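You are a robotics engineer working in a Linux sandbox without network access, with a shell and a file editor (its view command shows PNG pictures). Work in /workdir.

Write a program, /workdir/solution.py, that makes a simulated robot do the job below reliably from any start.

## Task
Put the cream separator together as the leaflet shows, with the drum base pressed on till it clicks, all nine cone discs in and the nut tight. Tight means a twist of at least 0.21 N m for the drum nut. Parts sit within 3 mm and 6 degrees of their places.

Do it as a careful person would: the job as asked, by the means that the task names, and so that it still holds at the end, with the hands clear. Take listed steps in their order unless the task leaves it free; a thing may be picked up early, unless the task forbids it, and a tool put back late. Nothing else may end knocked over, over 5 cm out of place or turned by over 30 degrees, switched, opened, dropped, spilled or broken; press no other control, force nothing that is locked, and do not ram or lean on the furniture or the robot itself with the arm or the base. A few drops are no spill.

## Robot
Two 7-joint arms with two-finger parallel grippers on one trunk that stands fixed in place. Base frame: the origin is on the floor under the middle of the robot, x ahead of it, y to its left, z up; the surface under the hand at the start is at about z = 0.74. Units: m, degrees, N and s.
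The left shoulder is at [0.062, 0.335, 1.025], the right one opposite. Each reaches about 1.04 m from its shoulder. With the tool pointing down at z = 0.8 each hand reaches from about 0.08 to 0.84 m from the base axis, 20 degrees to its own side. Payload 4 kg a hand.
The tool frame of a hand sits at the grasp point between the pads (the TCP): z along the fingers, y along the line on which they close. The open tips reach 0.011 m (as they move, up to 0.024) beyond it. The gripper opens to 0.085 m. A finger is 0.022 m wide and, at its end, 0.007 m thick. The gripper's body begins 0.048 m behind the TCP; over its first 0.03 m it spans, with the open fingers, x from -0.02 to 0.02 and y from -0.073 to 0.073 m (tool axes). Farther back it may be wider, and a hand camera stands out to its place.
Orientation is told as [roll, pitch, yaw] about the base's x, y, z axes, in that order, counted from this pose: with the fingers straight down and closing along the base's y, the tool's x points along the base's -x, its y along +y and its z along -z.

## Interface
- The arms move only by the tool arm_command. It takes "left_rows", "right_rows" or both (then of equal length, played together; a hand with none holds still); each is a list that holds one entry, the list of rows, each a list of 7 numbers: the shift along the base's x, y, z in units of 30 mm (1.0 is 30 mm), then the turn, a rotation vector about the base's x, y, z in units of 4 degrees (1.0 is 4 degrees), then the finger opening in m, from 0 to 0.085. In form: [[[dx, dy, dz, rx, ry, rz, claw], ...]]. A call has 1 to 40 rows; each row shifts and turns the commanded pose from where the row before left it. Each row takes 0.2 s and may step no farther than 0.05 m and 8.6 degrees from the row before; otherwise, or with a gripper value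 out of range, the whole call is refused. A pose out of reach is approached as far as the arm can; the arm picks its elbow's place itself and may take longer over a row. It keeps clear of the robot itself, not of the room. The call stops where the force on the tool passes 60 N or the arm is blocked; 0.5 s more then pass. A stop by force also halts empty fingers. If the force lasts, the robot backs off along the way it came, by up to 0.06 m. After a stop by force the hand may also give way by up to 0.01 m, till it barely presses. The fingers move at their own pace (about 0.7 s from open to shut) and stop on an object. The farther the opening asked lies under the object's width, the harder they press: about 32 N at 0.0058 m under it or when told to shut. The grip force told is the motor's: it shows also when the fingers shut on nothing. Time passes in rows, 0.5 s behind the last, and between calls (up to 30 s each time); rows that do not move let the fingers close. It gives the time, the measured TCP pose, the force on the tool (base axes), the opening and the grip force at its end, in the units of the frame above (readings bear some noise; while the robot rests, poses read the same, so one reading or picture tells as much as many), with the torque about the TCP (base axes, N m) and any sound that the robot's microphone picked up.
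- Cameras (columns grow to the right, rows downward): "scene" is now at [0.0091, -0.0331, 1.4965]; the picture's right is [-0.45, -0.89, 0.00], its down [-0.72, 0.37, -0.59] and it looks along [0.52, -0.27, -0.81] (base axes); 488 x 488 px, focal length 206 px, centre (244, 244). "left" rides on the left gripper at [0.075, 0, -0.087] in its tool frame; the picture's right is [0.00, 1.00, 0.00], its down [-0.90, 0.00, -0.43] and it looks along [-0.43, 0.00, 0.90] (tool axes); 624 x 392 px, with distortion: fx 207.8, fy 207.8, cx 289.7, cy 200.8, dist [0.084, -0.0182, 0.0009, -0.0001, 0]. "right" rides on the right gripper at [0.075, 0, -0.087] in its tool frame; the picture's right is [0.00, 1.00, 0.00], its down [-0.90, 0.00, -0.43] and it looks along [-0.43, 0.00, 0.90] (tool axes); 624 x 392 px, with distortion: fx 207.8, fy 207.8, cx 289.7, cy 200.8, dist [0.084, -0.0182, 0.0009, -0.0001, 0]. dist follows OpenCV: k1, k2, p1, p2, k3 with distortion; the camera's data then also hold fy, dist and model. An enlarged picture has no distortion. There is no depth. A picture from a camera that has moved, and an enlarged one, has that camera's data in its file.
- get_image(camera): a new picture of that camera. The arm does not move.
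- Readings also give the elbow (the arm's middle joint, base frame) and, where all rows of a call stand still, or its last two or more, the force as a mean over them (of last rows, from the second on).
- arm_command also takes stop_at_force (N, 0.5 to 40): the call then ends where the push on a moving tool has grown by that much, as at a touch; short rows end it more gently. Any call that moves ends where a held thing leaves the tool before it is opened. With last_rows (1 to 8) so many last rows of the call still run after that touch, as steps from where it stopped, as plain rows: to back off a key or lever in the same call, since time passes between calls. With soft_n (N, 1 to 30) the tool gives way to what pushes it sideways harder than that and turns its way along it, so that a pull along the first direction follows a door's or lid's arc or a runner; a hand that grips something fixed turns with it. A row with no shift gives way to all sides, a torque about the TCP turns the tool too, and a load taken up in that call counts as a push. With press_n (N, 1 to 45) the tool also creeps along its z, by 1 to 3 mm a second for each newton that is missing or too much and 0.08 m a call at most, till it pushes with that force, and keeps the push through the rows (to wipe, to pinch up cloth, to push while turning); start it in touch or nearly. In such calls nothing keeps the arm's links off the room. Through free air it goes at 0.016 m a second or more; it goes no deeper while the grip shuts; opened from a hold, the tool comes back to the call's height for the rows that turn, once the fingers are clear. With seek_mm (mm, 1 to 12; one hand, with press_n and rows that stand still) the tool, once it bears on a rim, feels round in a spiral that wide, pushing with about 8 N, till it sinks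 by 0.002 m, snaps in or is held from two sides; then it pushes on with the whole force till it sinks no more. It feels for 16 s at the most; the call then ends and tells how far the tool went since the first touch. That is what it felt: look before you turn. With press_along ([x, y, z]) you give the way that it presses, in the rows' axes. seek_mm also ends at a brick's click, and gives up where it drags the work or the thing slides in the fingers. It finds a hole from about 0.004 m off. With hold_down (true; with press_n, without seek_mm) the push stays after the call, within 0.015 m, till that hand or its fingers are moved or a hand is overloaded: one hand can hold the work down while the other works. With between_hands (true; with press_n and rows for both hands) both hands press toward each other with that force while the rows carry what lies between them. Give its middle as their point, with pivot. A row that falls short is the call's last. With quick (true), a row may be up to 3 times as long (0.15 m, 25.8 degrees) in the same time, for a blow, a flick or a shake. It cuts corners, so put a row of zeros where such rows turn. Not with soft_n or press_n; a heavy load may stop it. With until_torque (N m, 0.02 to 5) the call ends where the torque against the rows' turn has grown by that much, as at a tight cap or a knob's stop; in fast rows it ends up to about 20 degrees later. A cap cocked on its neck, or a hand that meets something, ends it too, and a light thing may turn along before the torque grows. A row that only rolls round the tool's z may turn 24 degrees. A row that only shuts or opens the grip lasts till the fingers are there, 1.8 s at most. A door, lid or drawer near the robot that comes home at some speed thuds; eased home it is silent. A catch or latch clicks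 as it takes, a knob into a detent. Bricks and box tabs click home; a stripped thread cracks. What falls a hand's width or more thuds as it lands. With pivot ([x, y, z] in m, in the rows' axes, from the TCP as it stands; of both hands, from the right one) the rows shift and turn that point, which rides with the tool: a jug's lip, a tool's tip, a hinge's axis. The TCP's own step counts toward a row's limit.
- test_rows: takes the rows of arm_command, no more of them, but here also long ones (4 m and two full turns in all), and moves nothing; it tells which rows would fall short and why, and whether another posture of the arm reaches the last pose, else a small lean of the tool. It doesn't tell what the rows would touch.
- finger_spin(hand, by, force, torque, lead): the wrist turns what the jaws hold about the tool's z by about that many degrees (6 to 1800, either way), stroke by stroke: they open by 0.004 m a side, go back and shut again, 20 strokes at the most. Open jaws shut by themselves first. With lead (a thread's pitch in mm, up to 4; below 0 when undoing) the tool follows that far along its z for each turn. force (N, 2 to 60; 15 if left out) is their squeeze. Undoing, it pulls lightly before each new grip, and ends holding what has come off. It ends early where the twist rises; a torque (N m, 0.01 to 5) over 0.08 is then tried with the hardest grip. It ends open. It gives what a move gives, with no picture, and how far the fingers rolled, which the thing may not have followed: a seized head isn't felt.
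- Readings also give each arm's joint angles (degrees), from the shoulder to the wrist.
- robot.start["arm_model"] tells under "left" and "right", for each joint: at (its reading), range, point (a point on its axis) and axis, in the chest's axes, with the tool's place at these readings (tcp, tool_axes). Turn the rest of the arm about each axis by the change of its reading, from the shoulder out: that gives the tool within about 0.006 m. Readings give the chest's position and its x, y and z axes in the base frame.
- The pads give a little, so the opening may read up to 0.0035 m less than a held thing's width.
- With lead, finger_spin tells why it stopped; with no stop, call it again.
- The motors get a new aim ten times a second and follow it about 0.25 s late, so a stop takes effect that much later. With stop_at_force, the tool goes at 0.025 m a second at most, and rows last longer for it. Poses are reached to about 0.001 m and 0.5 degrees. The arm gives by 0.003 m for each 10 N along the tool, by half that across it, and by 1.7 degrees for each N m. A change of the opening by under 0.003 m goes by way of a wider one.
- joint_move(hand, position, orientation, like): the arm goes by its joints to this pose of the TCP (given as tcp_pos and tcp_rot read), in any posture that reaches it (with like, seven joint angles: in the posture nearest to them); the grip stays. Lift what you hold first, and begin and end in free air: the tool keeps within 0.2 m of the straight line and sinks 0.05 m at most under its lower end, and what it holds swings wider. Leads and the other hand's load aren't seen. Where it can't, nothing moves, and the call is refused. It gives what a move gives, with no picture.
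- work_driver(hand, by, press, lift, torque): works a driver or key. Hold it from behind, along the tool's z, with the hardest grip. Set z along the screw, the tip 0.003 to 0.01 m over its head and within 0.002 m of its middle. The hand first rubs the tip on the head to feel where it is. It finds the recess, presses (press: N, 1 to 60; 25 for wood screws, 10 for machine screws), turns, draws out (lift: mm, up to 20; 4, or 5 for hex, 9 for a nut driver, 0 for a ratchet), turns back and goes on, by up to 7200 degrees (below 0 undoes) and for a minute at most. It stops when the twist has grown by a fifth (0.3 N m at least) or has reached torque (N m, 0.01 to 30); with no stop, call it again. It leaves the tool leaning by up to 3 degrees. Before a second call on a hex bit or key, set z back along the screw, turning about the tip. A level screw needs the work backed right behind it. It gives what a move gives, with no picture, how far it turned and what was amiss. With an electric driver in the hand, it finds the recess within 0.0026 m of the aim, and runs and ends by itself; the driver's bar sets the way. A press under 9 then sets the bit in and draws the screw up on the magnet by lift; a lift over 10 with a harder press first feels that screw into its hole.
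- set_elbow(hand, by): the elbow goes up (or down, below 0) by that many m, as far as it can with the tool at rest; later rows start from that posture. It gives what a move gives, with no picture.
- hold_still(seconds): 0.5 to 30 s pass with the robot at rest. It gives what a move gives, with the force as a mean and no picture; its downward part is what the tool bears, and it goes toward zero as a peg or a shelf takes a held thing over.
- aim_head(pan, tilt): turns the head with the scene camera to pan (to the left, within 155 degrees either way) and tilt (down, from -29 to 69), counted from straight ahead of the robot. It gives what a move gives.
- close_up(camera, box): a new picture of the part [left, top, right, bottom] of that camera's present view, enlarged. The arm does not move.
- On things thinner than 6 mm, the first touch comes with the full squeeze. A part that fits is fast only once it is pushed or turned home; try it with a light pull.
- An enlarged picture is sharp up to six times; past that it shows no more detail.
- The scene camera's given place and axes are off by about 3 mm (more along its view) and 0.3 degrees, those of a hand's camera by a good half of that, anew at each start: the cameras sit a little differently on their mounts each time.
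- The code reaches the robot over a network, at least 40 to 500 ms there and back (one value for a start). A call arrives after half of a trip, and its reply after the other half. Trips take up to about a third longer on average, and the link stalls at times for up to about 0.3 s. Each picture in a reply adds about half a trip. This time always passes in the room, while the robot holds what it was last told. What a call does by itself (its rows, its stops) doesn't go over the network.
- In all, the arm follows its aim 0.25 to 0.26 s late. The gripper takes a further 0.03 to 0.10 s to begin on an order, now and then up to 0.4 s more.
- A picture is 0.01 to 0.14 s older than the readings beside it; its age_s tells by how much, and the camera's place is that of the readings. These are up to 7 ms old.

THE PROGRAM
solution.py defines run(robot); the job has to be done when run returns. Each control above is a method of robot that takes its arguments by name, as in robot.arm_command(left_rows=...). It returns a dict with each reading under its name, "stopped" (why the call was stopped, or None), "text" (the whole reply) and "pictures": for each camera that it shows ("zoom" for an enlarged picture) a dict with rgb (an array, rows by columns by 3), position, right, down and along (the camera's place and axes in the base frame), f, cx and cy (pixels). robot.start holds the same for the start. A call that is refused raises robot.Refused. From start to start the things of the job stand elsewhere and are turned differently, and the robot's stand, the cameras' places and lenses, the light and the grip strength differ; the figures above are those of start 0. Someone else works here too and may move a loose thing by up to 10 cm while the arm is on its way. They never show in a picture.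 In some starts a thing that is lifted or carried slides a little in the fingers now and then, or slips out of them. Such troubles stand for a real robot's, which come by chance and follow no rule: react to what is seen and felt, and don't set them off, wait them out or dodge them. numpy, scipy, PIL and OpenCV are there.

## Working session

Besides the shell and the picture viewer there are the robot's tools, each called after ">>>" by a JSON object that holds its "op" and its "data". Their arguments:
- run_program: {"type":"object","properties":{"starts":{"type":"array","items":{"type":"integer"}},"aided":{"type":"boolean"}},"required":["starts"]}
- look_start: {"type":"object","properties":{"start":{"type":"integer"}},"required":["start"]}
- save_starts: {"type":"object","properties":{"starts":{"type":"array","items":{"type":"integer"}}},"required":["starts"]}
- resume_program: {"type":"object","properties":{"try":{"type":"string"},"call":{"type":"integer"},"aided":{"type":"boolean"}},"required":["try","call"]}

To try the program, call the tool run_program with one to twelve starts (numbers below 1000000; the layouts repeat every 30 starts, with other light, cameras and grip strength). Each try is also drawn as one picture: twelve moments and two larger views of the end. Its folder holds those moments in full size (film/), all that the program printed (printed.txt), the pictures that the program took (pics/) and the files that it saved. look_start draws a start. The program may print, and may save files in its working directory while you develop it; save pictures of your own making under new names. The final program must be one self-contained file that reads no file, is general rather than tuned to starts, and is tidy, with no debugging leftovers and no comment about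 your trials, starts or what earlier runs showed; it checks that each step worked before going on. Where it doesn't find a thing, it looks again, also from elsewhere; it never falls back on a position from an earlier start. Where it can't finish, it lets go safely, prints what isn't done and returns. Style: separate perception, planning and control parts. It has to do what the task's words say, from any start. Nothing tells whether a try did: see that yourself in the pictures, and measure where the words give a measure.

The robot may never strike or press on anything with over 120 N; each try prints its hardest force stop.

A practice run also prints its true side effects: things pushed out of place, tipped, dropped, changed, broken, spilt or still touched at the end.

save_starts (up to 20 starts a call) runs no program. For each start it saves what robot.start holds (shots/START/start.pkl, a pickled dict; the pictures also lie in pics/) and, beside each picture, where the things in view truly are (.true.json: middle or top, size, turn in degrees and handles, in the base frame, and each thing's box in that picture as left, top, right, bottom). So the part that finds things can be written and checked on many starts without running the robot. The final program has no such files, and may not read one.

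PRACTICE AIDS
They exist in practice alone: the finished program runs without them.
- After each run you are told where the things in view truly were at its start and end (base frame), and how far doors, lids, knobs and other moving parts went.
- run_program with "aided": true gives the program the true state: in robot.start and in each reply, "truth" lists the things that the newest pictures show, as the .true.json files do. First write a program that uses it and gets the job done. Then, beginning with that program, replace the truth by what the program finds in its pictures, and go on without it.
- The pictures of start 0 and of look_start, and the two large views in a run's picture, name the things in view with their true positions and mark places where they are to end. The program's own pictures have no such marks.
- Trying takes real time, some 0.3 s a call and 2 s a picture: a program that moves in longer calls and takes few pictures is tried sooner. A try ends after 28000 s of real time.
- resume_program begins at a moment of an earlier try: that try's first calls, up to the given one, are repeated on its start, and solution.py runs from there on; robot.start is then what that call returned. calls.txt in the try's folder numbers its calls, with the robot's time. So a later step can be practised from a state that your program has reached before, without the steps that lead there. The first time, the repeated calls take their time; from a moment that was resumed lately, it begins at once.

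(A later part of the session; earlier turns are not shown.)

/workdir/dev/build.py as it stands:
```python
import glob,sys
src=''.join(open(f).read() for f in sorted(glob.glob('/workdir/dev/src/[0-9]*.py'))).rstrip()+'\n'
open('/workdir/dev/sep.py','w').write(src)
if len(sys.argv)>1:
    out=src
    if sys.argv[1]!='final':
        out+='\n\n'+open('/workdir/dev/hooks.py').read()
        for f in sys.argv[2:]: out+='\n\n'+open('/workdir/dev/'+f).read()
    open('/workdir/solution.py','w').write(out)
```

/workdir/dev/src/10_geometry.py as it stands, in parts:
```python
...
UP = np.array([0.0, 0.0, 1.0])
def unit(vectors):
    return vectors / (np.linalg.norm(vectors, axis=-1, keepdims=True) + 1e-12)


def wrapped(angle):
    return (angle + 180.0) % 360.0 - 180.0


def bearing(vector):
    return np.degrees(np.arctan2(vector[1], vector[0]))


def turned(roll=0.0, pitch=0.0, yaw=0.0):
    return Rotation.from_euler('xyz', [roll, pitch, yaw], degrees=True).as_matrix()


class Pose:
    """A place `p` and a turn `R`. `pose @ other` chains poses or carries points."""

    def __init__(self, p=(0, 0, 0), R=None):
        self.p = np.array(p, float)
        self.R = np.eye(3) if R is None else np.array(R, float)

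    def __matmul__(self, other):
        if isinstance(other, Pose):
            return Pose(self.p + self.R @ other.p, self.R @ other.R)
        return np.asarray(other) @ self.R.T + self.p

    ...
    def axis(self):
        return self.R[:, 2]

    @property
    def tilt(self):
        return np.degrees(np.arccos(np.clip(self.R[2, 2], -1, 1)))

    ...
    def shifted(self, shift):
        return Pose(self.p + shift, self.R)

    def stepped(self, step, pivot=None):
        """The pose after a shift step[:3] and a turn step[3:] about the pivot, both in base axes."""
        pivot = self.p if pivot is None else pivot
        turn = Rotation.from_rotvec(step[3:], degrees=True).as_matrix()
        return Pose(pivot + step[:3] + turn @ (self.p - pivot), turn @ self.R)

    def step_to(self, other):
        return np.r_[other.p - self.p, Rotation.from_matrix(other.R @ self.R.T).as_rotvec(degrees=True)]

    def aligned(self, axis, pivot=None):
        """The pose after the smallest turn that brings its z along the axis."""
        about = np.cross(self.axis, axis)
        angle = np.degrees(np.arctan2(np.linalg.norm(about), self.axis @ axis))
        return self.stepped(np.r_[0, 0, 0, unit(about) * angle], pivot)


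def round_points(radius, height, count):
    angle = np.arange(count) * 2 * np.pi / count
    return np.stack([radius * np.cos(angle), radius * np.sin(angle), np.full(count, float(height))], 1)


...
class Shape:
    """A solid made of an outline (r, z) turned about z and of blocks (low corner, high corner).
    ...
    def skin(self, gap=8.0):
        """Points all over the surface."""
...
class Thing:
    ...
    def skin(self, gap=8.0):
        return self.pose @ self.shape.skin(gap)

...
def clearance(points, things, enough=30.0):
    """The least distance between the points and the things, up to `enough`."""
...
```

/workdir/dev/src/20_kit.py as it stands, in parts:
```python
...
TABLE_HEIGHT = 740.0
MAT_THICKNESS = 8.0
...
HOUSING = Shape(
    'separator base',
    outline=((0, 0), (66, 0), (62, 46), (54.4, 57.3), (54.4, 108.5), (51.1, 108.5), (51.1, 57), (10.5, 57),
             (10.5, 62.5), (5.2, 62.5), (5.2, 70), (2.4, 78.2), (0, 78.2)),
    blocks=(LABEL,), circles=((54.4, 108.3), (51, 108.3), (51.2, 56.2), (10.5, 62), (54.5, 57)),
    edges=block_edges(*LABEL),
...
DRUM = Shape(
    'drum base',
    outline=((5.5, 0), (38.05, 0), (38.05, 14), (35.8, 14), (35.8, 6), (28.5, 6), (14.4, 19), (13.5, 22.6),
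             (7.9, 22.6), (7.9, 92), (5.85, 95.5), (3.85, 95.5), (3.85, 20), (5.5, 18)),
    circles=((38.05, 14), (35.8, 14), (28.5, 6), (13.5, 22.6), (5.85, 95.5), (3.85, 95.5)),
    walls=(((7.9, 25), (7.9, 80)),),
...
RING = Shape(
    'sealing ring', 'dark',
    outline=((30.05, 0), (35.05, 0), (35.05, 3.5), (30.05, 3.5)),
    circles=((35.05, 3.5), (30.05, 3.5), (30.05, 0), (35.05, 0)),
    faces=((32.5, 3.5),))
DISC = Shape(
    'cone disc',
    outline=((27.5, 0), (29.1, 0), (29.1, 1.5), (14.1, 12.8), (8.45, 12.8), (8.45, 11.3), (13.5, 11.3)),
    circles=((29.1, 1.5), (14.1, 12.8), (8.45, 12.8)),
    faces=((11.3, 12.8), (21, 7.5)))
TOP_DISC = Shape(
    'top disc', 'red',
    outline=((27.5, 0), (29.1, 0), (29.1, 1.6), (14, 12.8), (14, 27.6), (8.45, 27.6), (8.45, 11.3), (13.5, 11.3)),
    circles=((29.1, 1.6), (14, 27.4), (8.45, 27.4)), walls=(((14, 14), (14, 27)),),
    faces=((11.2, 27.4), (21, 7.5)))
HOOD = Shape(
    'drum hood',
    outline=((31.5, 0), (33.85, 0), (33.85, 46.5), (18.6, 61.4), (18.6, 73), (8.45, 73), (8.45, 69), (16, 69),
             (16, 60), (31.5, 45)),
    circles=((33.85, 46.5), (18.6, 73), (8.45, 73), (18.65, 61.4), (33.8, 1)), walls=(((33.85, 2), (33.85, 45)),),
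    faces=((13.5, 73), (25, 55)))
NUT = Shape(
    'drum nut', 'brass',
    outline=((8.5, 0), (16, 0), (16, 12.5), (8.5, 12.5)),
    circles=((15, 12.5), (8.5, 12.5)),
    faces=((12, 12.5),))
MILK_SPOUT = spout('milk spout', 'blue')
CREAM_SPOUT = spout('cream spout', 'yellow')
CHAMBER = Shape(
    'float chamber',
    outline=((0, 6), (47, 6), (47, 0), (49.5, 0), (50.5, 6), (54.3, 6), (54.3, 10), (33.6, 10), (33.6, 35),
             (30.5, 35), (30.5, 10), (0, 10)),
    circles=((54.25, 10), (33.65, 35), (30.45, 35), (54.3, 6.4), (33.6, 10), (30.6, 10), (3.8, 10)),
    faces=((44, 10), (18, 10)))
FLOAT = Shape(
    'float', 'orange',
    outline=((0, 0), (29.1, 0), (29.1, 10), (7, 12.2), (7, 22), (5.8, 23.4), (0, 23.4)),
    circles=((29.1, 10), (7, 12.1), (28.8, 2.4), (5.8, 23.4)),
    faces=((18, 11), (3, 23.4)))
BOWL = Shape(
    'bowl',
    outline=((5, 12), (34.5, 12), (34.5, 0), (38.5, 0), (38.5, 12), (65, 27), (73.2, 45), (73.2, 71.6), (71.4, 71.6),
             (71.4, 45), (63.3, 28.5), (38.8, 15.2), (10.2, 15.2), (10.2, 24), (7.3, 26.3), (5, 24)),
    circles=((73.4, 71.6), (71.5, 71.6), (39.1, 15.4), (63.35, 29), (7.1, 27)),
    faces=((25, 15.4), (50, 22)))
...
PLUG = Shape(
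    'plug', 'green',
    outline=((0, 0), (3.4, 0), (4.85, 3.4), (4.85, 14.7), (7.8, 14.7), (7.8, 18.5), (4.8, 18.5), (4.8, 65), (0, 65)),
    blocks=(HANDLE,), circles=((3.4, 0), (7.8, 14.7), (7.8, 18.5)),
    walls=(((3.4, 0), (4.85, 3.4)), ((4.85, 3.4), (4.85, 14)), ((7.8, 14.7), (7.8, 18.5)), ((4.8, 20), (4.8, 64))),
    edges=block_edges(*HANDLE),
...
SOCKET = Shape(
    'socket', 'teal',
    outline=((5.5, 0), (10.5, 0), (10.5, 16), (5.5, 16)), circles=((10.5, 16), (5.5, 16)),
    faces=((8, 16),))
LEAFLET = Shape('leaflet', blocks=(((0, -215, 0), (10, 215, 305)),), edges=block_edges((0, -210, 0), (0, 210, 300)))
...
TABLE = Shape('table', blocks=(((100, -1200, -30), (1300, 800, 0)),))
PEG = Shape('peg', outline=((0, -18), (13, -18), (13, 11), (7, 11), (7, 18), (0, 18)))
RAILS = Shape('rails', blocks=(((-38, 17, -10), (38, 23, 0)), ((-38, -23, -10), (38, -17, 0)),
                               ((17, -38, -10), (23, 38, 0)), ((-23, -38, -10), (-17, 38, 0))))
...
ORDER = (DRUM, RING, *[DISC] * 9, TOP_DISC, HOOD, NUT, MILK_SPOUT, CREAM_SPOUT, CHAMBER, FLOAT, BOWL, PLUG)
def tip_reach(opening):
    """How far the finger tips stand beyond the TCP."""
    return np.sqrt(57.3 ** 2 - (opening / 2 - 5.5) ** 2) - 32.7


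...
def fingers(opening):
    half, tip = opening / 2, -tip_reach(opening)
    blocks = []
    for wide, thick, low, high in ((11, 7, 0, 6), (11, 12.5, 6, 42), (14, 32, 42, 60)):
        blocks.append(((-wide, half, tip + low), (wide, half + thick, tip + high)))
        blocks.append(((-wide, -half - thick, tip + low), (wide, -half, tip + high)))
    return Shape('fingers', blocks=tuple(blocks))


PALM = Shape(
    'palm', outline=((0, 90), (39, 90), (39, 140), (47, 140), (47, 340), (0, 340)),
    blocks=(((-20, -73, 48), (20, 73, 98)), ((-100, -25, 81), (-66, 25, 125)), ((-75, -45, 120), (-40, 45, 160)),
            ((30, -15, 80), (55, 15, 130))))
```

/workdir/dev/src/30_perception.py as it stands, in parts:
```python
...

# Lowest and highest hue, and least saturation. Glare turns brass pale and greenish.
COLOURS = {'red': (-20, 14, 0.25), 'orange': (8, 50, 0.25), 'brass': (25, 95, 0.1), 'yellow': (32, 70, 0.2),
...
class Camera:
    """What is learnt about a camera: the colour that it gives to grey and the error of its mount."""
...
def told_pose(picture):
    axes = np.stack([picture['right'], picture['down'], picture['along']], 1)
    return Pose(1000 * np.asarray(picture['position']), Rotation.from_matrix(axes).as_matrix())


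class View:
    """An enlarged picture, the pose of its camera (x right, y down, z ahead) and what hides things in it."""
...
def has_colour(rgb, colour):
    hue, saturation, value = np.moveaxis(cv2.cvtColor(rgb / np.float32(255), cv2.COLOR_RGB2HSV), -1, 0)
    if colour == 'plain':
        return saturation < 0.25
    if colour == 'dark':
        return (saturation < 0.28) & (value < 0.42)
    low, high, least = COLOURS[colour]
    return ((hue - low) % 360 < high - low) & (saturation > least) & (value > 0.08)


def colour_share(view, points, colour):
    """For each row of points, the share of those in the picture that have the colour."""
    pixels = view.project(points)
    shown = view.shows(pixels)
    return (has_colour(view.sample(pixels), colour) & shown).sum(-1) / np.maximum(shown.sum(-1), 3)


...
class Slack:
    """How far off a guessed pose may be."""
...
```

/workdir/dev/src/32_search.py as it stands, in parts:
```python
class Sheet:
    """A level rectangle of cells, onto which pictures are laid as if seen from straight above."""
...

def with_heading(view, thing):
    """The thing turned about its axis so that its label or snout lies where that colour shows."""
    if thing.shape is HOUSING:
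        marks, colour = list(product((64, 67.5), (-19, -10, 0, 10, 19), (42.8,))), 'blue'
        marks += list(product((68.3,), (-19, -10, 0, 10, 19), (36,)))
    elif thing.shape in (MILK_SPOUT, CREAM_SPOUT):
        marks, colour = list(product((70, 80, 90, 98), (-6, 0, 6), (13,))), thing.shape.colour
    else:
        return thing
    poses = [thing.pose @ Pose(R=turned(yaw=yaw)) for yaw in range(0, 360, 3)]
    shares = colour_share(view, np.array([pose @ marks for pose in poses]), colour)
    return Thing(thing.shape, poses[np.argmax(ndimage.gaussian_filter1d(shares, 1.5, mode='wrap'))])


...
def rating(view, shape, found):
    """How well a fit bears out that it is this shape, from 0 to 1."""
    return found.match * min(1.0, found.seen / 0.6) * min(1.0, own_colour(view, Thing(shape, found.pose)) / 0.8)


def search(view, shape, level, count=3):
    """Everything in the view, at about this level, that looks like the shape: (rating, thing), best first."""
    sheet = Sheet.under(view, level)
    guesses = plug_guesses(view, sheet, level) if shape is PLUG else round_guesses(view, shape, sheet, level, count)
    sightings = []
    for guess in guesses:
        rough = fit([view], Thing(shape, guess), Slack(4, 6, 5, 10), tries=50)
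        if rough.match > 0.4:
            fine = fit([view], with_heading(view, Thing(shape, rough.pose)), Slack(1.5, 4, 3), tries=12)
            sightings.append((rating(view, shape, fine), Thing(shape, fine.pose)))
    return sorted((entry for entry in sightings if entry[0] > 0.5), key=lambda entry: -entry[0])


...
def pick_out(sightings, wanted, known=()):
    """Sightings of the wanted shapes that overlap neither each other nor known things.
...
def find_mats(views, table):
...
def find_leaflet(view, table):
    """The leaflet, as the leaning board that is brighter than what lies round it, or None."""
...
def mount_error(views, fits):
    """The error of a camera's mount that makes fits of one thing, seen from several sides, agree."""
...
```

View /workdir/v/a.png

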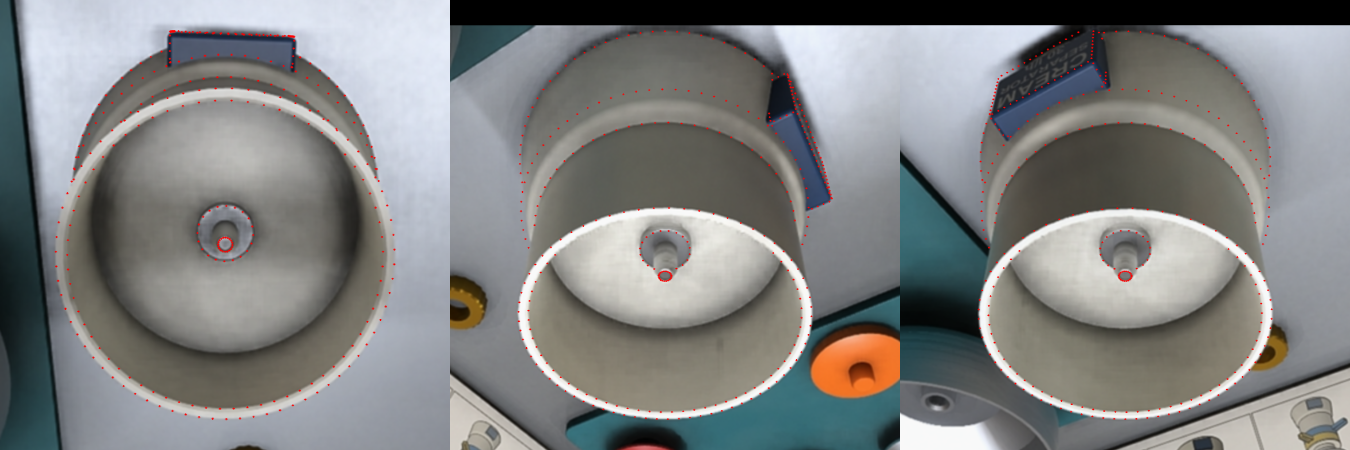

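```bash
cd /workdir && python3 - <<'E'
s=open('dev/src/10_geometry.py').read()
s=s.replace('''    """A place `p` and a turn `R`. `pose @ other` chains poses or carries points."""''','''    """A place `p` and a turn `R`, or a batch of them. `pose @ other` chains poses or carries points."""''')
s=s.replace("return Pose(self.p + self.R @ other.p, self.R @ other.R)","return Pose(self.p + (self.R @ other.p[..., None])[..., 0], self.R @ other.R)")
s=s.replace("        return self.R[:, 2]\n","        return self.R[..., 2]\n")
s=s.replace('''def bearing(vector):''','''def angle_between(one, other):
    return np.degrees(np.arccos(np.clip((unit(one) * unit(other)).sum(-1), -1, 1)))


def bearing(vector):''')
s=s.replace("return np.degrees(np.arccos(np.clip(self.R[2, 2], -1, 1)))","return angle_between(self.axis, UP)")
s=s.replace('''        about = np.cross(self.axis, axis)
        angle = np.degrees(np.arctan2(np.linalg.norm(about), self.axis @ axis))
        return self.stepped(np.r_[0, 0, 0, unit(about) * angle], pivot)
''','''        return self.stepped(np.r_[0, 0, 0, unit(np.cross(self.axis, axis)) * angle_between(self.axis, axis)], pivot)

    def raised(self, height):
        """The pose moved along its own z."""
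        return self.shifted(height * self.axis)

    def spun(self, angles):
        """The pose turned about its own z; a batch, if several angles are given."""
        return self @ Pose(R=Rotation.from_euler('z', angles, degrees=True).as_matrix())
''')
open('dev/src/10_geometry.py','w').write(s)
s=open('dev/src/20_kit.py').read()
s=s.replace("outline=((0, 0), (66, 0), (62, 46),","outline=((0, 0), (66.7, 0), (66.7, 9.5), (61.5, 46),")
s=s.replace("circles=((54.4, 108.3), (51, 108.3), (51.2, 56.2), (10.5, 62), (54.5, 57))","circles=((54.4, 108.3), (51.1, 108.3), (10.5, 62), (51.2, 56.2), (54.5, 57), (66.7, 9.5), (2.5, 78))")
s=s.replace("((11, 7, 0, 6), (11, 12.5, 6, 42), (14, 32, 42, 60))","((11, 7, 0, 42), (7.5, 12.5, 6, 42), (14, 32, 42, 60))")
open('dev/src/20_kit.py','w').write(s)
s=open('dev/src/30_perception.py').read()
s=s.replace("""    return ((hue - low) % 360 < high - low) & (saturation > least) & (value > 0.08)""","""    glare = (colour == 'brass') & (value > 0.8) & (saturation <= least)
    return ((hue - low) % 360 < high - low) & (saturation > least) & (value > 0.08) | glare""")
s=s.replace("Glare turns brass pale and greenish.","Glare turns brass pale and greenish, or white.")
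open('dev/src/30_perception.py','w').write(s)
s=open('dev/src/32_search.py').read()
s=s.replace("def with_heading(view, thing):","def with_heading(views, thing):")
s=s.replace("""    poses = [thing.pose @ Pose(R=turned(yaw=yaw)) for yaw in range(0, 360, 3)]
    shares = colour_share(view, np.array([pose @ marks for pose in poses]), colour)
""","""    poses = [thing.pose.spun(yaw) for yaw in range(0, 360, 3)]
    shares = sum(colour_share(view, np.array([pose @ marks for pose in poses]), colour) for view in views)
""").replace("with_heading(view, Thing","with_heading([view], Thing")
s=s.replace("if entry[0] > 0.5)","if entry[0] > 0.55)")
open('dev/src/32_search.py','w').write(s)
E
cat > dev/src/40_planning.py <<'E'
# ======================================================================================================
# Planning
# ======================================================================================================

UPPER_ARM, FOREARM, WRIST = 420.0, 314.0, 309.0
WIDE_OPEN = 85.0
ALL_ROUND = np.arange(0, 360, 15)


class Reach:
    """What an arm can do with its elbow up."""

    def __init__(self, shoulder):
        self.shoulder = shoulder

    def strain(self, hand):
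        """How near the arm is to its limits with the hand at this pose; infinite beyond them."""
        to_wrist = hand.p + WRIST * hand.axis - self.shoulder
        span, along = np.linalg.norm(to_wrist, axis=-1, keepdims=True), unit(to_wrist)
        sideways = unit(np.cross(UP, along))
        ahead = (UPPER_ARM ** 2 - FOREARM ** 2 + span ** 2) / (2 * span)
        elbow = along * ahead + np.cross(along, sideways) * np.sqrt(np.maximum(UPPER_ARM ** 2 - ahead ** 2, 0))
        hinge = np.cross(to_wrist - elbow, -hand.axis)
        shares = np.abs([(span[..., 0] - 497) / 227, (angle_between(to_wrist - elbow, -hand.axis) - 64) / 50,
                         angle_between(hinge, sideways) / 120, angle_between(hinge, -hand.R[..., 1]) / 165])
        return np.where(shares.max(0) < 1, (shares ** 8).sum(0), np.inf)

    def winding(self, hand, wrist_roll=0.0):
        """The hand's yaw, counted on so that the last joint never has to pass its stop between two poses."""
        middle = bearing(hand.p + WRIST * hand.axis - self.shoulder) + 180 + wrist_roll
        return middle + wrapped(bearing(hand.R[:, 1]) - 90 - middle)


class Bench:
    """What stands where."""

    def __init__(self):
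        self.table = TABLE_HEIGHT
        self.mats, self.fixtures, self.loose, self.stack = [], [], [], []

    def obstacles(self, *but):
        things = [Thing(TABLE, Pose(self.table * UP)), *self.mats, *self.fixtures, *self.loose, *self.stack]
        return [thing for thing in things if thing not in but]

    def level(self, places):
        """The height of the table or mat at these places."""
        probes = np.insert(np.asarray(places, float)[..., :2], 2, self.table + MAT_THICKNESS / 2, axis=-1)
        return self.table + MAT_THICKNESS * np.any([mat.distance(probes) < 0 for mat in self.mats], axis=0)

    def stacked(self, shape):
        return [thing for thing in self.stack if thing.shape is shape]

    @property
    def stack_top(self):
        return max(thing.skin()[:, 2].max() for thing in self.stack)

    def move_stack(self, motion):
        for thing in self.stack:
            thing.pose = motion @ thing.pose


def hand_points(opening, load=None):
    """Points all over the hand, and over what it holds, in the hand's frame."""
    return np.concatenate([fingers(round(opening)).skin(4.0), PALM.skin(14.0)] + ([load.skin()] if load else []))


@dataclass
class Hold:
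    """Where the fingers take a part: across `width`, with their tips at height `tips`, never under `floor`."""
    width: float
    tips: float
    floor: float
    play: float
    most_lean: float = 40.0
    off_axis: float = 0.0


HOLDS = {
    DRUM: Hold(15.8, 64, 50, 24, most_lean=30), RING: Hold(70.1, -2.5, -8, 12, most_lean=30),
    DISC: Hold(58.2, -3.5, -14, 14), TOP_DISC: Hold(28, 15.5, 13.5, 16), HOOD: Hold(37.2, 62.5, 60.5, 16),
    NUT: Hold(32.2, 2.5, 2, 12), CHAMBER: Hold(67.3, 15, 12.5, 14), FLOAT: Hold(14, 13.7, 13.2, 16, most_lean=30),
    BOWL: Hold(20.3, 17.2, 16.8, 16, most_lean=20),
    MILK_SPOUT: Hold(4.0, 21, 20, 13, most_lean=20, off_axis=52.9),
    CREAM_SPOUT: Hold(4.0, 21, 20, 13, most_lean=20, off_axis=52.9)}


@dataclass
class Grip:
    hand: Pose  # in the part's frame
    width: float
    opening: float
    cost: float = 0.0


def round_grips(shape):
    hold = HOLDS[shape]
    for lean in np.arange(0, hold.most_lean + 1, 10):
        contact = max(hold.tips + 4, hold.floor + 4 * np.cos(np.radians(lean)) + 11 * np.sin(np.radians(lean)))
        for side, yaw in product({hold.off_axis, -hold.off_axis}, ALL_ROUND):
            hand = Pose().spun(yaw) @ Pose((0, side, contact), turned(pitch=lean)).raised(tip_reach(hold.width) - 4)
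            yield Grip(hand, hold.width, hold.width + hold.play, lean / 10)


def plug_grips(pose):
    """A standing plug is pinched from above. A lying one is taken aslant, with a corner of the pads."""
    if pose.tilt < 30:
        for lean, yaw in product((0, 15, 30), (90, 270)):
            hand = Pose().spun(yaw) @ Pose((0, 0, 68), turned(pitch=lean)).raised(tip_reach(8))
            yield Grip(hand, 8.0, 26.0, lean / 10)
        return
    top_up = Pose().spun(0 if pose.R[2, 0] > 0 else 180)
    for slant, flip in product((35, 45, 60, 75, 90), (0, 180)):
        tips = (11 * np.cos(np.radians(slant)) - 2.6, 0, 59.8 + slant / 9)
        hand = top_up @ Pose(tips, turned(pitch=slant)).raised(tip_reach(31.8)).spun(flip)
        yield Grip(hand, 31.8, 44.0, abs(slant - 45) / 15 + flip / 180)


def grips(part):
    return plug_grips(part.pose) if part.shape is PLUG else round_grips(part.shape)


@dataclass
class Goal:
    """Where a part is to go: its pose, the turns about its axis that it may have, and how it gets there."""
    pose: Pose
    spins: np.ndarray
    entry: float  # the height over the pose at which it may first touch
    staging: float  # a height over the pose at which it is clear of everything


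# For each part: the part that guides it, its height on that when seated, and when it may first touch.
SEATS = {
    DRUM: (HOUSING, 62.0, 79), RING: (DRUM, 6.0, 50), DISC: (DRUM, 8.0, 85), TOP_DISC: (DRUM, 8.0, 85),
    HOOD: (DRUM, 9.5, 50), NUT: (DRUM, 82.5, 96), MILK_SPOUT: (HOUSING, 102.8, 122),
    CREAM_SPOUT: (MILK_SPOUT, 25.5, 32), CHAMBER: (CREAM_SPOUT, 25.0, 32), FLOAT: (CHAMBER, 10.0, 36),
    BOWL: (CHAMBER, 23.0, 36), PLUG: (BOWL, 12.0, 28)}
DISC_PITCH = 4.0
HEADINGS = {MILK_SPOUT: -50.0, CREAM_SPOUT: 50.0, PLUG: 0.0}  # from the label's, as the leaflet shows them


def seat_for(shape, bench):
    guide_shape, height, entry = SEATS[shape]
    guide = bench.stacked(guide_shape)[0]
    if shape in (DISC, TOP_DISC):
        height += DISC_PITCH * len(bench.stacked(DISC))
    pose = guide.pose.raised(height)
    pose = pose.spun(bench.stack[0].pose.heading + HEADINGS.get(shape, 0.0) - pose.heading)
    spins = np.zeros(1) if shape in (MILK_SPOUT, CREAM_SPOUT) else ALL_ROUND
    return Goal(pose, spins, entry - height, bench.stack_top + 22 - pose.p[2])


def plan_setting(reach, goal, load, opening, bench, hand_now):
    """The best turn of the load for its goal, as (cost, the load's pose), or None."""
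    hands = [goal.pose.raised(height).spun(goal.spins) @ load.pose.inverse for height in (0, goal.staging)]
    costs = sum(reach.strain(hand) for hand in hands) + angle_between(hands[0].R[..., 1], hand_now.R[:, 1]) / 180
    others, points = bench.obstacles(*bench.stack), hand_points(opening)
    for index in np.argsort(costs):
        if np.isinf(costs[index]):
            break
        pose = goal.pose.spun(goal.spins[index])
        if clearance(pose @ load.pose.inverse @ points, others, 5) > 0.8:
            return costs[index], pose
    return None


def free_way_in(part, grip, bench):
    """The room that the open hand has on its way down to this grip."""
    points = part.pose @ grip.hand @ hand_points(grip.opening)
    points = np.concatenate([points + height * UP for height in (0, 12, 30)])
    ground = [Thing(TABLE, Pose(bench.table * UP)), *bench.mats]
    if clearance(points, [part, *ground], 3) < 0.4:
        return 0.0
    return clearance(points, [thing for thing in bench.obstacles(part, *bench.mats) if thing.shape is not TABLE], 12)


def plan_grip(reach, part, goal, bench, hand_now, most_cost=np.inf):
    """The best grip with which this arm can take the part and bring it to the goal: (cost, grip) or None."""
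    options = []
    for grip in grips(part):
        hand = part.pose @ grip.hand
        options.append((grip.cost + reach.strain(hand) + reach.strain(hand.shifted(HOVER * UP))
                        + angle_between(hand.R[:, 1], hand_now.R[:, 1]) / 180, grip))
    best = None
    for cost, grip in sorted(options, key=lambda option: option[0]):
        if cost >= most_cost:
            break
        setting = plan_setting(reach, goal, Thing(part.shape, grip.hand.inverse), grip.width + 8, bench,
                               part.pose @ grip.hand)
        if setting and cost + setting[0] < most_cost:
            room = free_way_in(part, grip, bench)
            if room > 1.5 and cost + setting[0] + 6 / room - 0.5 < most_cost:
                most_cost = cost + setting[0] + 6 / room - 0.5
                best = most_cost, grip
    return best


def free_spots(part, bench):
    """Poses in which the part could be put down flat and well clear of the rest, those near the stack first."""
    width = 45 if part.shape is PLUG else np.hypot(*part.shape.skin()[:, :2].T).max()
    outline = cv2.convexHull(np.concatenate([mat.skin(100.0) for mat in bench.mats])[:, :2].astype(np.float32))
    places = Sheet(outline[:, 0], 15.0).places.reshape(-1, 2)
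    others = [thing for thing in bench.obstacles(part, *bench.mats) if thing.shape is not TABLE]
    for place in places[np.argsort(np.linalg.norm(places - bench.stack[0].pose.p[:2], axis=1))]:
        spot = np.r_[place, bench.level(place)]
        rim = spot + round_points(width + 8, 10, 24)
        if (cv2.pointPolygonTest(outline, tuple(place), True) > width + 8 and (bench.level(rim) == spot[2]).all()
                and clearance(np.r_[rim, [spot + 10 * UP]], others) > 22):
            yield spot


HOVER = 70.0
SIGHT = turned(pitch=-13.5) @ -UP  # a line of sight in the hand's frame that passes clear of the fingers


def plan_view(reach, eye, point, distance, bench, hand_now, earlier=()):
    """A pose of the hand from which its camera sees the point, unlike the earlier ones, or None."""
    options = []
    for lean, yaw in product((-15, 0, 15, 30, 45), ALL_ROUND):
        turn = turned(pitch=lean, yaw=yaw)
        hand = Pose(point - turn @ (eye + distance * SIGHT), turn)
        cost = reach.strain(hand) + abs(lean) / 45 + np.linalg.norm(hand_now.step_to(hand)[3:]) / 180
        for other in earlier:
            cost += 3 * np.exp(-(np.linalg.norm(other.step_to(hand)[3:]) / 70) ** 2)
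            cost += 3 * np.exp(-(angle_between(other.R @ SIGHT, turn @ SIGHT) / 22) ** 2)
        options.append((cost, hand))
    for cost, hand in sorted(options, key=lambda option: option[0]):
        if np.isfinite(cost) and clearance(hand @ hand_points(WIDE_OPEN), bench.obstacles()) > 20:
            return hand
    return None


def sweep(start, end, turn, shares):
    """Poses at these shares of the straight way from start to end, on which the hand yaws by `turn`."""
    def yawed(pose, angle):
        return Pose(pose.p, turned(yaw=angle) @ pose.R)

    step = start.step_to(yawed(end, -turn))
    return [yawed(start.stepped(step * share), turn * share) for share in shares]


def plan_route(reach, start, end, turn, points, obstacles):
    """The lowest clear way from start to end, up, across and down: the two poses between, or None."""
    count = int(max(np.linalg.norm(end.p - start.p) / 15, abs(turn) / 8, angle_between(start.axis, end.axis) / 4)) + 2
    for level in min(start.p[2], end.p[2]) + np.arange(0, 420, 15):
        first, last = (pose.shifted(max(level - pose.p[2], 0) * UP) for pose in (start, end))
        way = sweep(first, last, turn, np.linspace(0, 1, count))
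        if all(clearance(pose @ points, obstacles, 13) > 12 for pose in way):
            return first, last
    return None


E
cat > dev/src/50_control.py <<'E'
# ======================================================================================================
# Control
# ======================================================================================================


class Setback(Exception):
    """A step did not work; it may be tried again."""


class Link:
    """The robot and its newest readings."""

    def __init__(self, robot):
        self.robot, self.readings = robot, robot.start

    def call(self, control, **arguments):
        try:
            reply = getattr(self.robot, control)(**arguments)
        except self.robot.Refused as refusal:
            raise Setback(f'{control} was refused: {refusal}') from refusal
        if 'left_tcp_pos' in reply:
            self.readings = reply
        return reply

    def wide_picture(self, camera):
        pictures = self.robot.start['pictures']
        return pictures[camera] if camera in pictures else self.call('get_image', camera=camera)['pictures'][camera]

    def close_up(self, camera, box):
        return self.call('close_up', camera=camera, box=[int(edge) for edge in box])['pictures']['zoom']


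class Arm:
    """One arm with its gripper and camera. `load` is what it holds, placed in the hand's frame."""

    ROWS_A_CALL = 40

    def __init__(self, link, side):
        self.link, self.side = link, side
        self.sign = 1 if side == 'left' else -1
        start = link.robot.start
        shoulder = start['chest position'] + np.array(start['arm_model'][side]['point'][1]) @ start['chest axes']
        self.reach = Reach(1000 * shoulder)
        self.lens = link.wide_picture(side)
        self.camera = Camera(self.lens)
        self.mount = self.pose.inverse @ told_pose(self.lens)
        self.opening = WIDE_OPEN
        self.load, self.load_width = None, 0.0

    def reading(self, name):
        return np.array(self.link.readings[f'{self.side}_{name}'], float)

    @property
    def pose(self):
        return Pose(1000 * self.reading('tcp_pos'), turned(*self.reading('tcp_rot')))

    @property
    def width(self):
        return 1000 * float(self.reading('gripper_width'))

    @property
    def load_pose(self):
        return self.pose @ self.load.pose

    def turn_to(self, goal):
        """By how much the hand has to yaw to come to the goal."""
        return self.reach.winding(goal) - self.reach.winding(self.pose, -self.sign * self.reading('joint angles')[6])

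    def rows(self, poses):
        steps = [before.step_to(after) / (30, 30, 30, 4, 4, 4) for before, after in zip([self.pose, *poses], poses)]
        return {f'{self.side}_rows': [[[*map(float, step), float(self.opening) / 1000] for step in steps]]}

    def play(self, poses, **options):
        """Takes the hand through the poses, one a row. Returns why it stopped early, if it did."""
        for first in range(0, len(poses), self.ROWS_A_CALL):
            reply = self.link.call('arm_command', **self.rows(poses[first:first + self.ROWS_A_CALL]), **options)
            self.check_load(reply)
            if reply['stopped']:
                return reply['stopped']
        return None

    def check_load(self, reply):
        if self.load and ('left the tool' in (reply['stopped'] or '') or self.width < self.load_width - 3):
            name, self.load = self.load.shape.name, None
            raise Setback(f'the {name} left the fingers')

    @staticmethod
    def leg(start, end, turn=0.0, stride=42.0):
        """Row poses for a straight move that starts and ends softly, with a rest behind it."""
        swing = abs(turn) + np.linalg.norm(start.step_to(Pose(R=turned(yaw=-turn) @ end.R))[3:])
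        count = int(1.5 * max(np.linalg.norm(end.p - start.p) / stride, swing / 8.2)) + 1
        shares = np.arange(1, count + 1) / count
        return [*sweep(start, end, turn, shares ** 2 * (3 - 2 * shares)), end]

    def go(self, poses):
        """A move through free air."""
        stopped = self.play(poses)
        miss = self.pose.step_to(poses[-1])
        if stopped or np.linalg.norm(miss[:3]) > 10 or np.linalg.norm(miss[3:]) > 4:
            raise Setback(f'the {self.side} arm did not get there: {stopped or "out of reach"}')

    def glide(self, goal, stride=25.0):
        self.go(self.leg(self.pose, goal, stride=stride))

    def travel(self, goal, obstacles):
        """Goes to the goal, as low as is safe."""
        start, turn = self.pose, self.turn_to(goal)
        points = hand_points(max(self.width, self.opening), self.load)
        route = plan_route(self.reach, start, goal, turn, points, obstacles)
        if route is None:
            raise Setback(f'the {self.side} arm has no clear way')
        first, last = route
        rise = self.leg(start, first, stride=20) if first.p[2] > start.p[2] else []
        fall = self.leg(last, goal, stride=25) if last.p[2] > goal.p[2] else []
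        self.go(rise + self.leg(first, last, turn) + fall)

    def settle(self, goal, within=0.3):
        """Creeps to the goal in short moves, which are the most exact."""
        for _ in range(5):
            miss = self.pose.step_to(goal)
            if np.linalg.norm(miss[:2]) < within and abs(miss[2]) < 2 * within and np.linalg.norm(miss[3:]) < 0.6:
                return
            if self.play(self.leg(self.pose, goal, stride=6.0)):
                return

    def feel(self, goal, force, stride=4.0):
        """Moves straight to the goal, unless the hand meets something. Returns whether it did."""
        step = self.pose.step_to(goal)
        count = int(max(np.linalg.norm(step[:3]) / stride, np.linalg.norm(step[3:]) / 2)) + 1
        return bool(self.play(sweep(self.pose, goal, 0, np.arange(1, count + 1) / count), stop_at_force=force))

    def set_fingers(self, opening):
        self.opening = float(np.clip(opening, 0, WIDE_OPEN))
        self.play([self.pose])

    def let_go(self, opening):
        self.load = None
        self.set_fingers(opening)

    def view(self, box):
        view = View(self.link.close_up(self.side, box), self.camera)
        view.hiders = [Thing(fingers(round(self.width)), self.pose)]
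        return view

    def look(self, points):
        """An enlarged picture that holds these points."""
        local = (self.pose @ self.mount).inverse @ points
        lens = self.lens
        matrix = np.array([[lens['f'], 0, lens['cx']], [0, lens['fy'], lens['cy']], [0, 0, 1]])
        local[:, 2] = np.maximum(local[:, 2], 0.5 * np.linalg.norm(local[:, :2], axis=1))
        pixels = cv2.projectPoints(local, np.zeros(3), np.zeros(3), matrix, np.array(lens['dist'], float))[0][:, 0]
        size = np.array(lens['rgb'].shape[1::-1])
        middle, half = (pixels.min(0) + pixels.max(0)) / 2, np.ptp(pixels, axis=0) / 2 + 3
        half = size * np.clip((half / size).max(), 1 / 12, 0.45)
        middle = np.clip(middle, half, size - half)
        return self.view([*(middle - half), *(middle + half)])


E
cat > dev/src/60_job.py <<'E'
# ======================================================================================================
# The job
# ======================================================================================================

SURVEY = (('left', (500, 230, 1160), 90), ('right', (530, -40, 1150), -90), ('right', (530, -330, 1160), -90),
          ('right', (530, -650, 1160), -90))
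SURVEY_BOX = (100, 0, 480, 236)
RAISED = {DISC: 24.0, TOP_DISC: 24.0, RING: 16.0}  # parts that wait on pegs or rails, over the table


def padded(thing, margin):
    """Points that enclose the thing with a margin."""
    points = thing.skin()
    return points + margin * unit(points - thing.middle)


class Job:
    def __init__(self, robot):
        self.link = Link(robot)
        self.arms = {side: Arm(self.link, side) for side in ('right', 'left')}
        self.arm = self.arms['left']  # the one at work; the other waits aside
        self.bench = Bench()

    # ---- getting about

    def park(self, arm):
        arm.travel(Pose((290, 660 * arm.sign, 1150), turned(yaw=130 * arm.sign)), self.bench.obstacles())

    def use(self, arm):
        if arm is not self.arm:
            self.park(self.arm)
            self.arm = arm

    def travel(self, goal):
        self.arm.travel(goal, self.bench.obstacles())

    def view_from_afar(self, point, distance, points, earlier=()):
        arm = self.arm
        hand = plan_view(arm.reach, arm.mount.p, point, distance, self.bench, arm.pose, earlier)
        if hand is None:
            raise Setback('there is no place to look from')
        arm.opening = WIDE_OPEN
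        self.travel(hand)
        return arm.look(points), hand

    # ---- finding things

    def sightings(self, view, shapes):
        view.hiders += [thing for thing in self.bench.fixtures if thing.shape is LEAFLET]
        return [sighting for shape in set(shapes) for sighting in
                search(view, shape, self.bench.table + RAISED.get(shape, 4.0), 12 if shape is DISC else 5)]

    def take_stock(self):
        bench, views = self.bench, []
        for side, place, yaw in SURVEY:
            self.use(self.arms[side])
            self.travel(Pose(place, turned(yaw=yaw)))
            views.append(self.arm.view(SURVEY_BOX))
        self.locate_leaflet()
        bench.mats = find_mats(views, bench.table)
        wanted = [HOUSING, SOCKET, *ORDER]
        for thing in pick_out([sighting for view in views for sighting in self.sightings(view, wanted)], wanted):
            self.note(thing)

    def note(self, thing):
        bench = self.bench
        {HOUSING: bench.stack, SOCKET: bench.fixtures}.get(thing.shape, bench.loose).append(thing)
        if thing.shape in RAISED and thing.pose.p[2] > bench.level(thing.pose.p) + 4:
            mat = min(bench.mats, key=lambda mat: np.linalg.norm(mat.pose.p - thing.pose.p))
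            bench.fixtures.append(Thing(RAILS if thing.shape is RING else PEG, Pose(thing.pose.p, mat.pose.R)))

    def locate_leaflet(self):
        wide = self.link.wide_picture('scene')
        self.link.call('aim_head', pan=-13, tilt=40)
        half = 0.55 * wide['f']
        picture = self.link.close_up('scene', [wide['cx'] - half, wide['cy'] - half, wide['cx'] + half, wide['cy'] + half])
        leaflet = find_leaflet(View(picture, Camera(wide)), self.bench.table)
        if leaflet is None:
            raise Setback('the leaflet is not to be seen')
        self.bench.fixtures.append(leaflet)

    def calibrate(self, thing):
        """Looks at the thing from three sides, which gives its pose and the error of the camera's mount."""
        views, hands = [], []
        for distance in (130, 190, 130):
            view, hand = self.view_from_afar(thing.middle, distance + 1.2 * thing.radius, padded(thing, 12), hands)
            views.append(view)
            hands.append(hand)
        thing.pose = fit(views, thing, Slack(5, 6, 2), tries=120).pose
        thing.pose = fit(views, with_heading(views, thing), Slack(1, 1, 1)).pose
        fits = [fit([view], thing, Slack(2, 2, 1.5)) for view in views]
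        if not all(found.good for found in fits):
            raise Setback(f'the {thing.shape.name} is not where it was')
        error = mount_error(views, fits)
        self.arm.camera.mount_error += error
        for view in views:
            view.camera = view.camera @ Pose().stepped(error)
        thing.pose = fit(views, thing, Slack(1, 1, 1)).pose

    def get_ready(self):
        bench = self.bench
        self.take_stock()
        housing = bench.stack[0]
        self.calibrate(housing)
        housing.pose = housing.pose.aligned(UP, housing.pose @ (80 * UP))
        bench.table = housing.pose.p[2]
        self.use(self.arms['left'])
        self.calibrate(min((thing for thing in bench.loose if thing.shape is DISC),
                           key=lambda disc: np.linalg.norm(disc.pose.p - self.arm.reach.shoulder)))

    # ---- taking a part

    def choose_grip(self, part, goal):
        best = None
        for arm in self.arms.values():
            extra = 0.0 if arm is self.arm else 1.0
            plan = plan_grip(arm.reach, part, goal, self.bench, arm.pose, best[0] - extra if best else np.inf)
            if plan:
                best = plan[0] + extra, arm, plan[1]
        return best[1:] if best else None

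    def neighbours(self, part):
        return [thing for thing in self.bench.loose + self.bench.stack if thing is not part]

    def check_from_above(self, part):
        """Measures the part from where the hand hovers."""
        view = self.arm.look(padded(part, 14))
        found = fit([view], part, Slack(4, 4, 3), self.neighbours(part), tries=100)
        if not found.good or rating(view, part.shape, found) < 0.55:
            raise Setback(f'the {part.shape.name} is not where it was')
        part.pose = found.pose

    def take(self, part, goal):
        for _ in range(3):
            choice = self.choose_grip(part, goal)
            if choice is None:
                raise Setback(f'there is no way to take the {part.shape.name}')
            arm, grip = choice
            self.use(arm)
            arm.opening = max(grip.opening, 70.0)
            self.travel((part.pose @ grip.hand).shifted(HOVER * UP))
            self.check_from_above(part)
            if free_way_in(part, grip, self.bench) > 1.0 and np.isfinite(arm.reach.strain(part.pose @ grip.hand)):
                break
        else:
            raise Setback(f'there is no room to take the {part.shape.name}')
        hand = part.pose @ grip.hand
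        arm.opening = grip.opening
        arm.glide(hand.shifted((HOVER - 15) * UP))
        if arm.feel(hand.shifted(4 * UP), 5.0, stride=5.0):
            raise Setback(f'the hand met something over the {part.shape.name}')
        arm.settle(hand, 0.5)
        arm.set_fingers(grip.width - 8)
        if abs(arm.width - grip.width) > 3:
            raise Setback(f'the fingers missed the {part.shape.name}')
        arm.load, arm.load_width = Thing(part.shape, arm.pose.inverse @ part.pose), arm.width
        self.bench.loose.remove(part)

    # ---- setting it down

    def aim(self, goal):
        arm = self.arm
        plan = plan_setting(arm.reach, goal, arm.load, arm.width + 8, self.bench, arm.pose)
        if plan is None:
            raise Setback(f'the {arm.load.shape.name} cannot be brought there')
        return plan[1]

    def hand_for(self, pose):
        return pose @ self.arm.load.pose.inverse

    def check_load(self, guide):
        """Measures the load in the fingers and, if it shows, the guide below it."""
        arm, bench = self.arm, self.bench
        held = Thing(arm.load.shape, arm.load_pose)
        view = arm.look(np.concatenate([padded(held, 6), padded(guide, 4)]))
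        grasp = arm.pose.raised(4 - tip_reach(arm.width)).p
        found = fit([view], held, Slack(2, 2.5, 4, 2), pivot=grasp, tries=120)
        if not found.good:
            raise Setback(f'the {held.shape.name} does not sit in the fingers as it should')
        held.pose = found.pose
        arm.load.pose = arm.pose.inverse @ found.pose
        below = fit([view], guide, Slack(1.0, 0.3, 0.1, 0.5), [held, *(t for t in bench.stack if t is not guide)])
        return below

    def lowest_release(self, pose, opening):
        """How far over this pose the load has to be let go for the hand to stay clear of the stack."""
        points = self.hand_for(pose) @ hand_points(opening)
        palm, tips = points[len(fingers(round(opening)).skin(4.0)):], points[:len(fingers(round(opening)).skin(4.0))]
        for height in np.arange(0, 90, 1.0):
            lift = height * pose.axis
            hand = Thing(PALM, self.hand_for(pose).shifted(lift))
            if (clearance(tips + lift, self.bench.stack, 3) > 0.5
                    and min(hand.distance(thing.skin()).min() for thing in self.bench.stack) > 3):
                return height
        raise Setback('the hand has no room over the stack')

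    def mount(self, shape):
        bench = self.bench
        goal = seat_for(shape, bench)
        part = min((thing for thing in bench.loose if thing.shape is shape),
                   key=lambda thing: np.linalg.norm(thing.pose.p - goal.pose.p))
        self.take(part, goal)
        arm = self.arm
        self.travel(self.hand_for(self.aim(goal).raised(goal.staging)))
        self.check_load(bench.stacked(SEATS[shape][0])[0])
        pose = self.aim(goal)
        opening = arm.width + (3.5 if shape is RING else 9)
        release = self.lowest_release(pose, opening)
        arm.settle(self.hand_for(pose.raised(goal.staging)), 1.0)
        if arm.feel(self.hand_for(pose.raised(goal.entry + 3)), 4.0, stride=5.0):
            raise Setback('touched early')
        arm.settle(self.hand_for(pose.raised(goal.entry + 2)))
        touched = arm.feel(self.hand_for(pose.raised(release if release else -4)), 4.0, stride=2.5)
        self.finish(shape, pose, touched)
        placed = Thing(shape, arm.load_pose)
        arm.let_go(opening)
        arm.glide(arm.pose.shifted((max(bench.stack_top, placed.skin()[:, 2].max()) + 45 - arm.pose.p[2]) * UP))
        arm.set_fingers(WIDE_OPEN)
        if release:
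            placed.pose = pose
        found = fit([arm.look(padded(placed, 10))], placed, Slack(1.5, 4, 2), bench.stack, tries=100)
        placed.pose = found.pose
        bench.stack.append(placed)

    def finish(self, shape, pose, touched):
        pass


def run(robot):
    job = Job(robot)
    job.get_ready()
    for shape in ORDER:
        job.mount(shape)
E
cat > dev/hooks.py <<'E'
# ---- development hooks (not part of the final program)
import pickle as _pk, base64 as _b64, io as _io, zlib as _z, sys as _sys, traceback as _tb, time as _time, copy as _copy
np.set_printoptions(precision=1, suppress=True, linewidth=200)
_SH = {k: v for k, v in list(globals().items()) if isinstance(v, Shape)}
_LOG = open('log.txt', 'w'); _N = [0]; _FITS = []; _JOB = [None]
def _p(*a): print(*a, file=_LOG, flush=True)
def _ps(p): return f'({p.p[0]:.1f},{p.p[1]:.1f},{p.p[2]:.1f} t{p.tilt:.1f} h{p.heading:.1f})'
def _enc(o):
    if isinstance(o, Shape):
        for k, v in _SH.items():
            if v is o: return ('#S', k)
        return ('#B', o.name, [[list(map(float, c)) for c in b] for b in o.blocks])
    if isinstance(o, Pose): return ('#P', o.p.tolist(), o.R.tolist())
    if isinstance(o, np.ndarray): return ('#A', o.tolist(), str(o.dtype))
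    if isinstance(o, np.generic): return o.item()
    if isinstance(o, (Thing, Camera, Bench, Slack, Reach)): return ('#O', type(o).__name__, _enc(o.__dict__))
    if isinstance(o, dict): return {k: _enc(v) for k, v in o.items()}
    if isinstance(o, (list, tuple)): return [_enc(v) for v in o]
    return o
def _dec(o):
    if isinstance(o, tuple):
        if o[0] == '#S': return _SH[o[1]]
        if o[0] == '#B': return Shape(o[1], blocks=tuple((tuple(a), tuple(b)) for a, b in o[2]))
        if o[0] == '#P': return Pose(o[1], o[2])
        if o[0] == '#A': return np.array(o[1], o[2])
        x = object.__new__(globals()[o[1]]); x.__dict__.update(_dec(o[2])); return x
    if isinstance(o, dict): return {k: _dec(v) for k, v in o.items()}
    if isinstance(o, list): return [_dec(v) for v in o]
    return o
def _where():
    return '>'.join(f.name for f in _tb.extract_stack()[:-2] if not f.name.startswith(('_', '<')) and f.name not in ('run', 'play', 'call', 'go', 'main', 'view', 'close_up'))[-60:]
_call = Link.call
def _logged(self, control, **k):
    _N[0] += 1
    r = _call(self, control, **k)
    if control == 'close_up':
        z = r['pictures']['zoom']; z['n'] = _N[0]; z['hand'] = k['camera']
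    o = {a: b for a, b in k.items() if not a.endswith('rows')}
    side = 'left' if 'left_rows' in k or k.get('hand') == 'left' else 'right'
    if 'left_tcp_pos' in r and control != 'close_up':
        tail = ' '.join(l for l in r['text'].split('\n') if not l.startswith(('left_', 'right_', 'time', 'chest', 'head pan')))
        _p(_N[0], f"{r['time']:.0f}s", _where(), '' if control == 'arm_command' else control, side[0], np.array(r[side + '_tcp_pos']) * 1000, np.round(r[side + '_tcp_rot']), 'F', np.array(r[side + '_force']), f"w{r[side + '_gripper_width'] * 1000:.1f}", 'q', np.round(r[side + '_joint angles'][2:]).astype(int), o or '', r['stopped'] or '', tail[:330])
    return r
Link.call = _logged
_vinit = View.__init__
def _view(self, picture, camera):
    _vinit(self, picture, camera); self.n = picture.get('n'); self.raw = picture
    if self.n: _pk.dump((dict(picture), _enc(camera)), open(f'view{self.n:04d}.pkl', 'wb'))
View.__init__ = _view
_fit = fit
def fit(views, guess, slack, others=(), pivot=None, tries=60):
    f = _fit(views, guess, slack, others, pivot, tries)
    w = _where()
    if 'search' not in w:
        s = guess.pose.step_to(f.pose)
        _p('   fit', w.split('>')[-2] if w.endswith('>fit') else w.split('>')[-1], [v.n for v in views], guess.shape.name, _ps(f.pose), 'step', s, f'm{f.match:.2f} s{f.seen:.2f}')
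        _FITS.append(dict(views=[v.n for v in views], where=w, guess=_enc(guess), slack=_enc(slack), others=_enc(list(others)), pivot=_enc(pivot), tries=tries, pose=_enc(f.pose), match=f.match, hiders=[_enc(v.hiders) for v in views], cams=[_enc(v.camera) for v in views]))
    return f
def _checkpoint(job, tag):
    st = dict(bench=job.bench, arm=job.arm.side, extra={k: v for k, v in job.__dict__.items() if k not in ('link', 'arms', 'arm', 'bench')},
              arms={s: {k: (v if k != 'lens' else {a: b for a, b in v.items() if a != 'rgb'}) for k, v in a.__dict__.items() if k != 'link'} for s, a in job.arms.items()})
    _pk.dump((_N[0], tag, _enc(st)), open(f'state{_N[0]:04d}.pkl', 'wb')); _pk.dump(_FITS, open('fits.pkl', 'wb'))
    _p('== checkpoint', _N[0], tag)
def _restore(robot, blob):
    n, tag, st = _pk.loads(_z.decompress(_b64.b64decode(blob))); st = _dec(st); _N[0] = n
    job = object.__new__(Job); job.link = Link(robot); job.arms = {}; job.bench = st['bench']; job.__dict__.update(st['extra'])
    if 'left_tcp_pos' not in robot.start: job.link.call('hold_still', seconds=0.5)
    for s, d in st['arms'].items():
        a = object.__new__(Arm); a.__dict__.update(d); a.link = job.link; a.lens['rgb'] = np.zeros((392, 624, 3), np.uint8); job.arms[s] = a
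    job.arm = job.arms[st['arm']]
    return job
_mount = Job.mount
def _mount_logged(self, shape):
    _JOB[0] = self; _checkpoint(self, shape.name)
    _mount(self, shape)
    t = self.bench.stack[-1]; b = self.bench.stack[0]; rel = b.pose.inverse @ t.pose
    _p('## placed', t.shape.name, _ps(rel), self.arm.side)
Job.mount = _mount_logged
_STATE = None
E
cat > dev/x1.py <<'E'
def run(robot):
    try:
        job = Job(robot)
        job.get_ready()
        for t in job.bench.stack + job.bench.loose + job.bench.fixtures: _p(t.shape.name, _ps(t.pose))
        for a in job.arms.values(): _p(a.side, np.round(a.camera.mount_error, 2).tolist(), a.reach.shoulder)
        def finish(self, shape, pose, touched):
            arm = self.arm
            _p('touch', touched, _ps(self.bench.stack[0].pose.inverse @ arm.load_pose))
            _checkpoint(self, 'touch')
            for n in (10, 20, 30, 45):
                arm.play([arm.pose] * 10, press_n=n)
                _p('press', n, _ps(self.bench.stack[0].pose.inverse @ arm.load_pose))
                if 'click' in self.link.readings['text']: break
        Job.finish = finish
        job.mount(DRUM)
        _checkpoint(job, 'end')
    except Exception:
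        _p(_tb.format_exc()); print(_tb.format_exc()[-600:]); _pk.dump(_FITS, open('fits.pkl', 'wb'))
E
python3 dev/build.py dev x1.py && python3 -c "import solution" && rm -f log.txt
```

```text
(no output)
```

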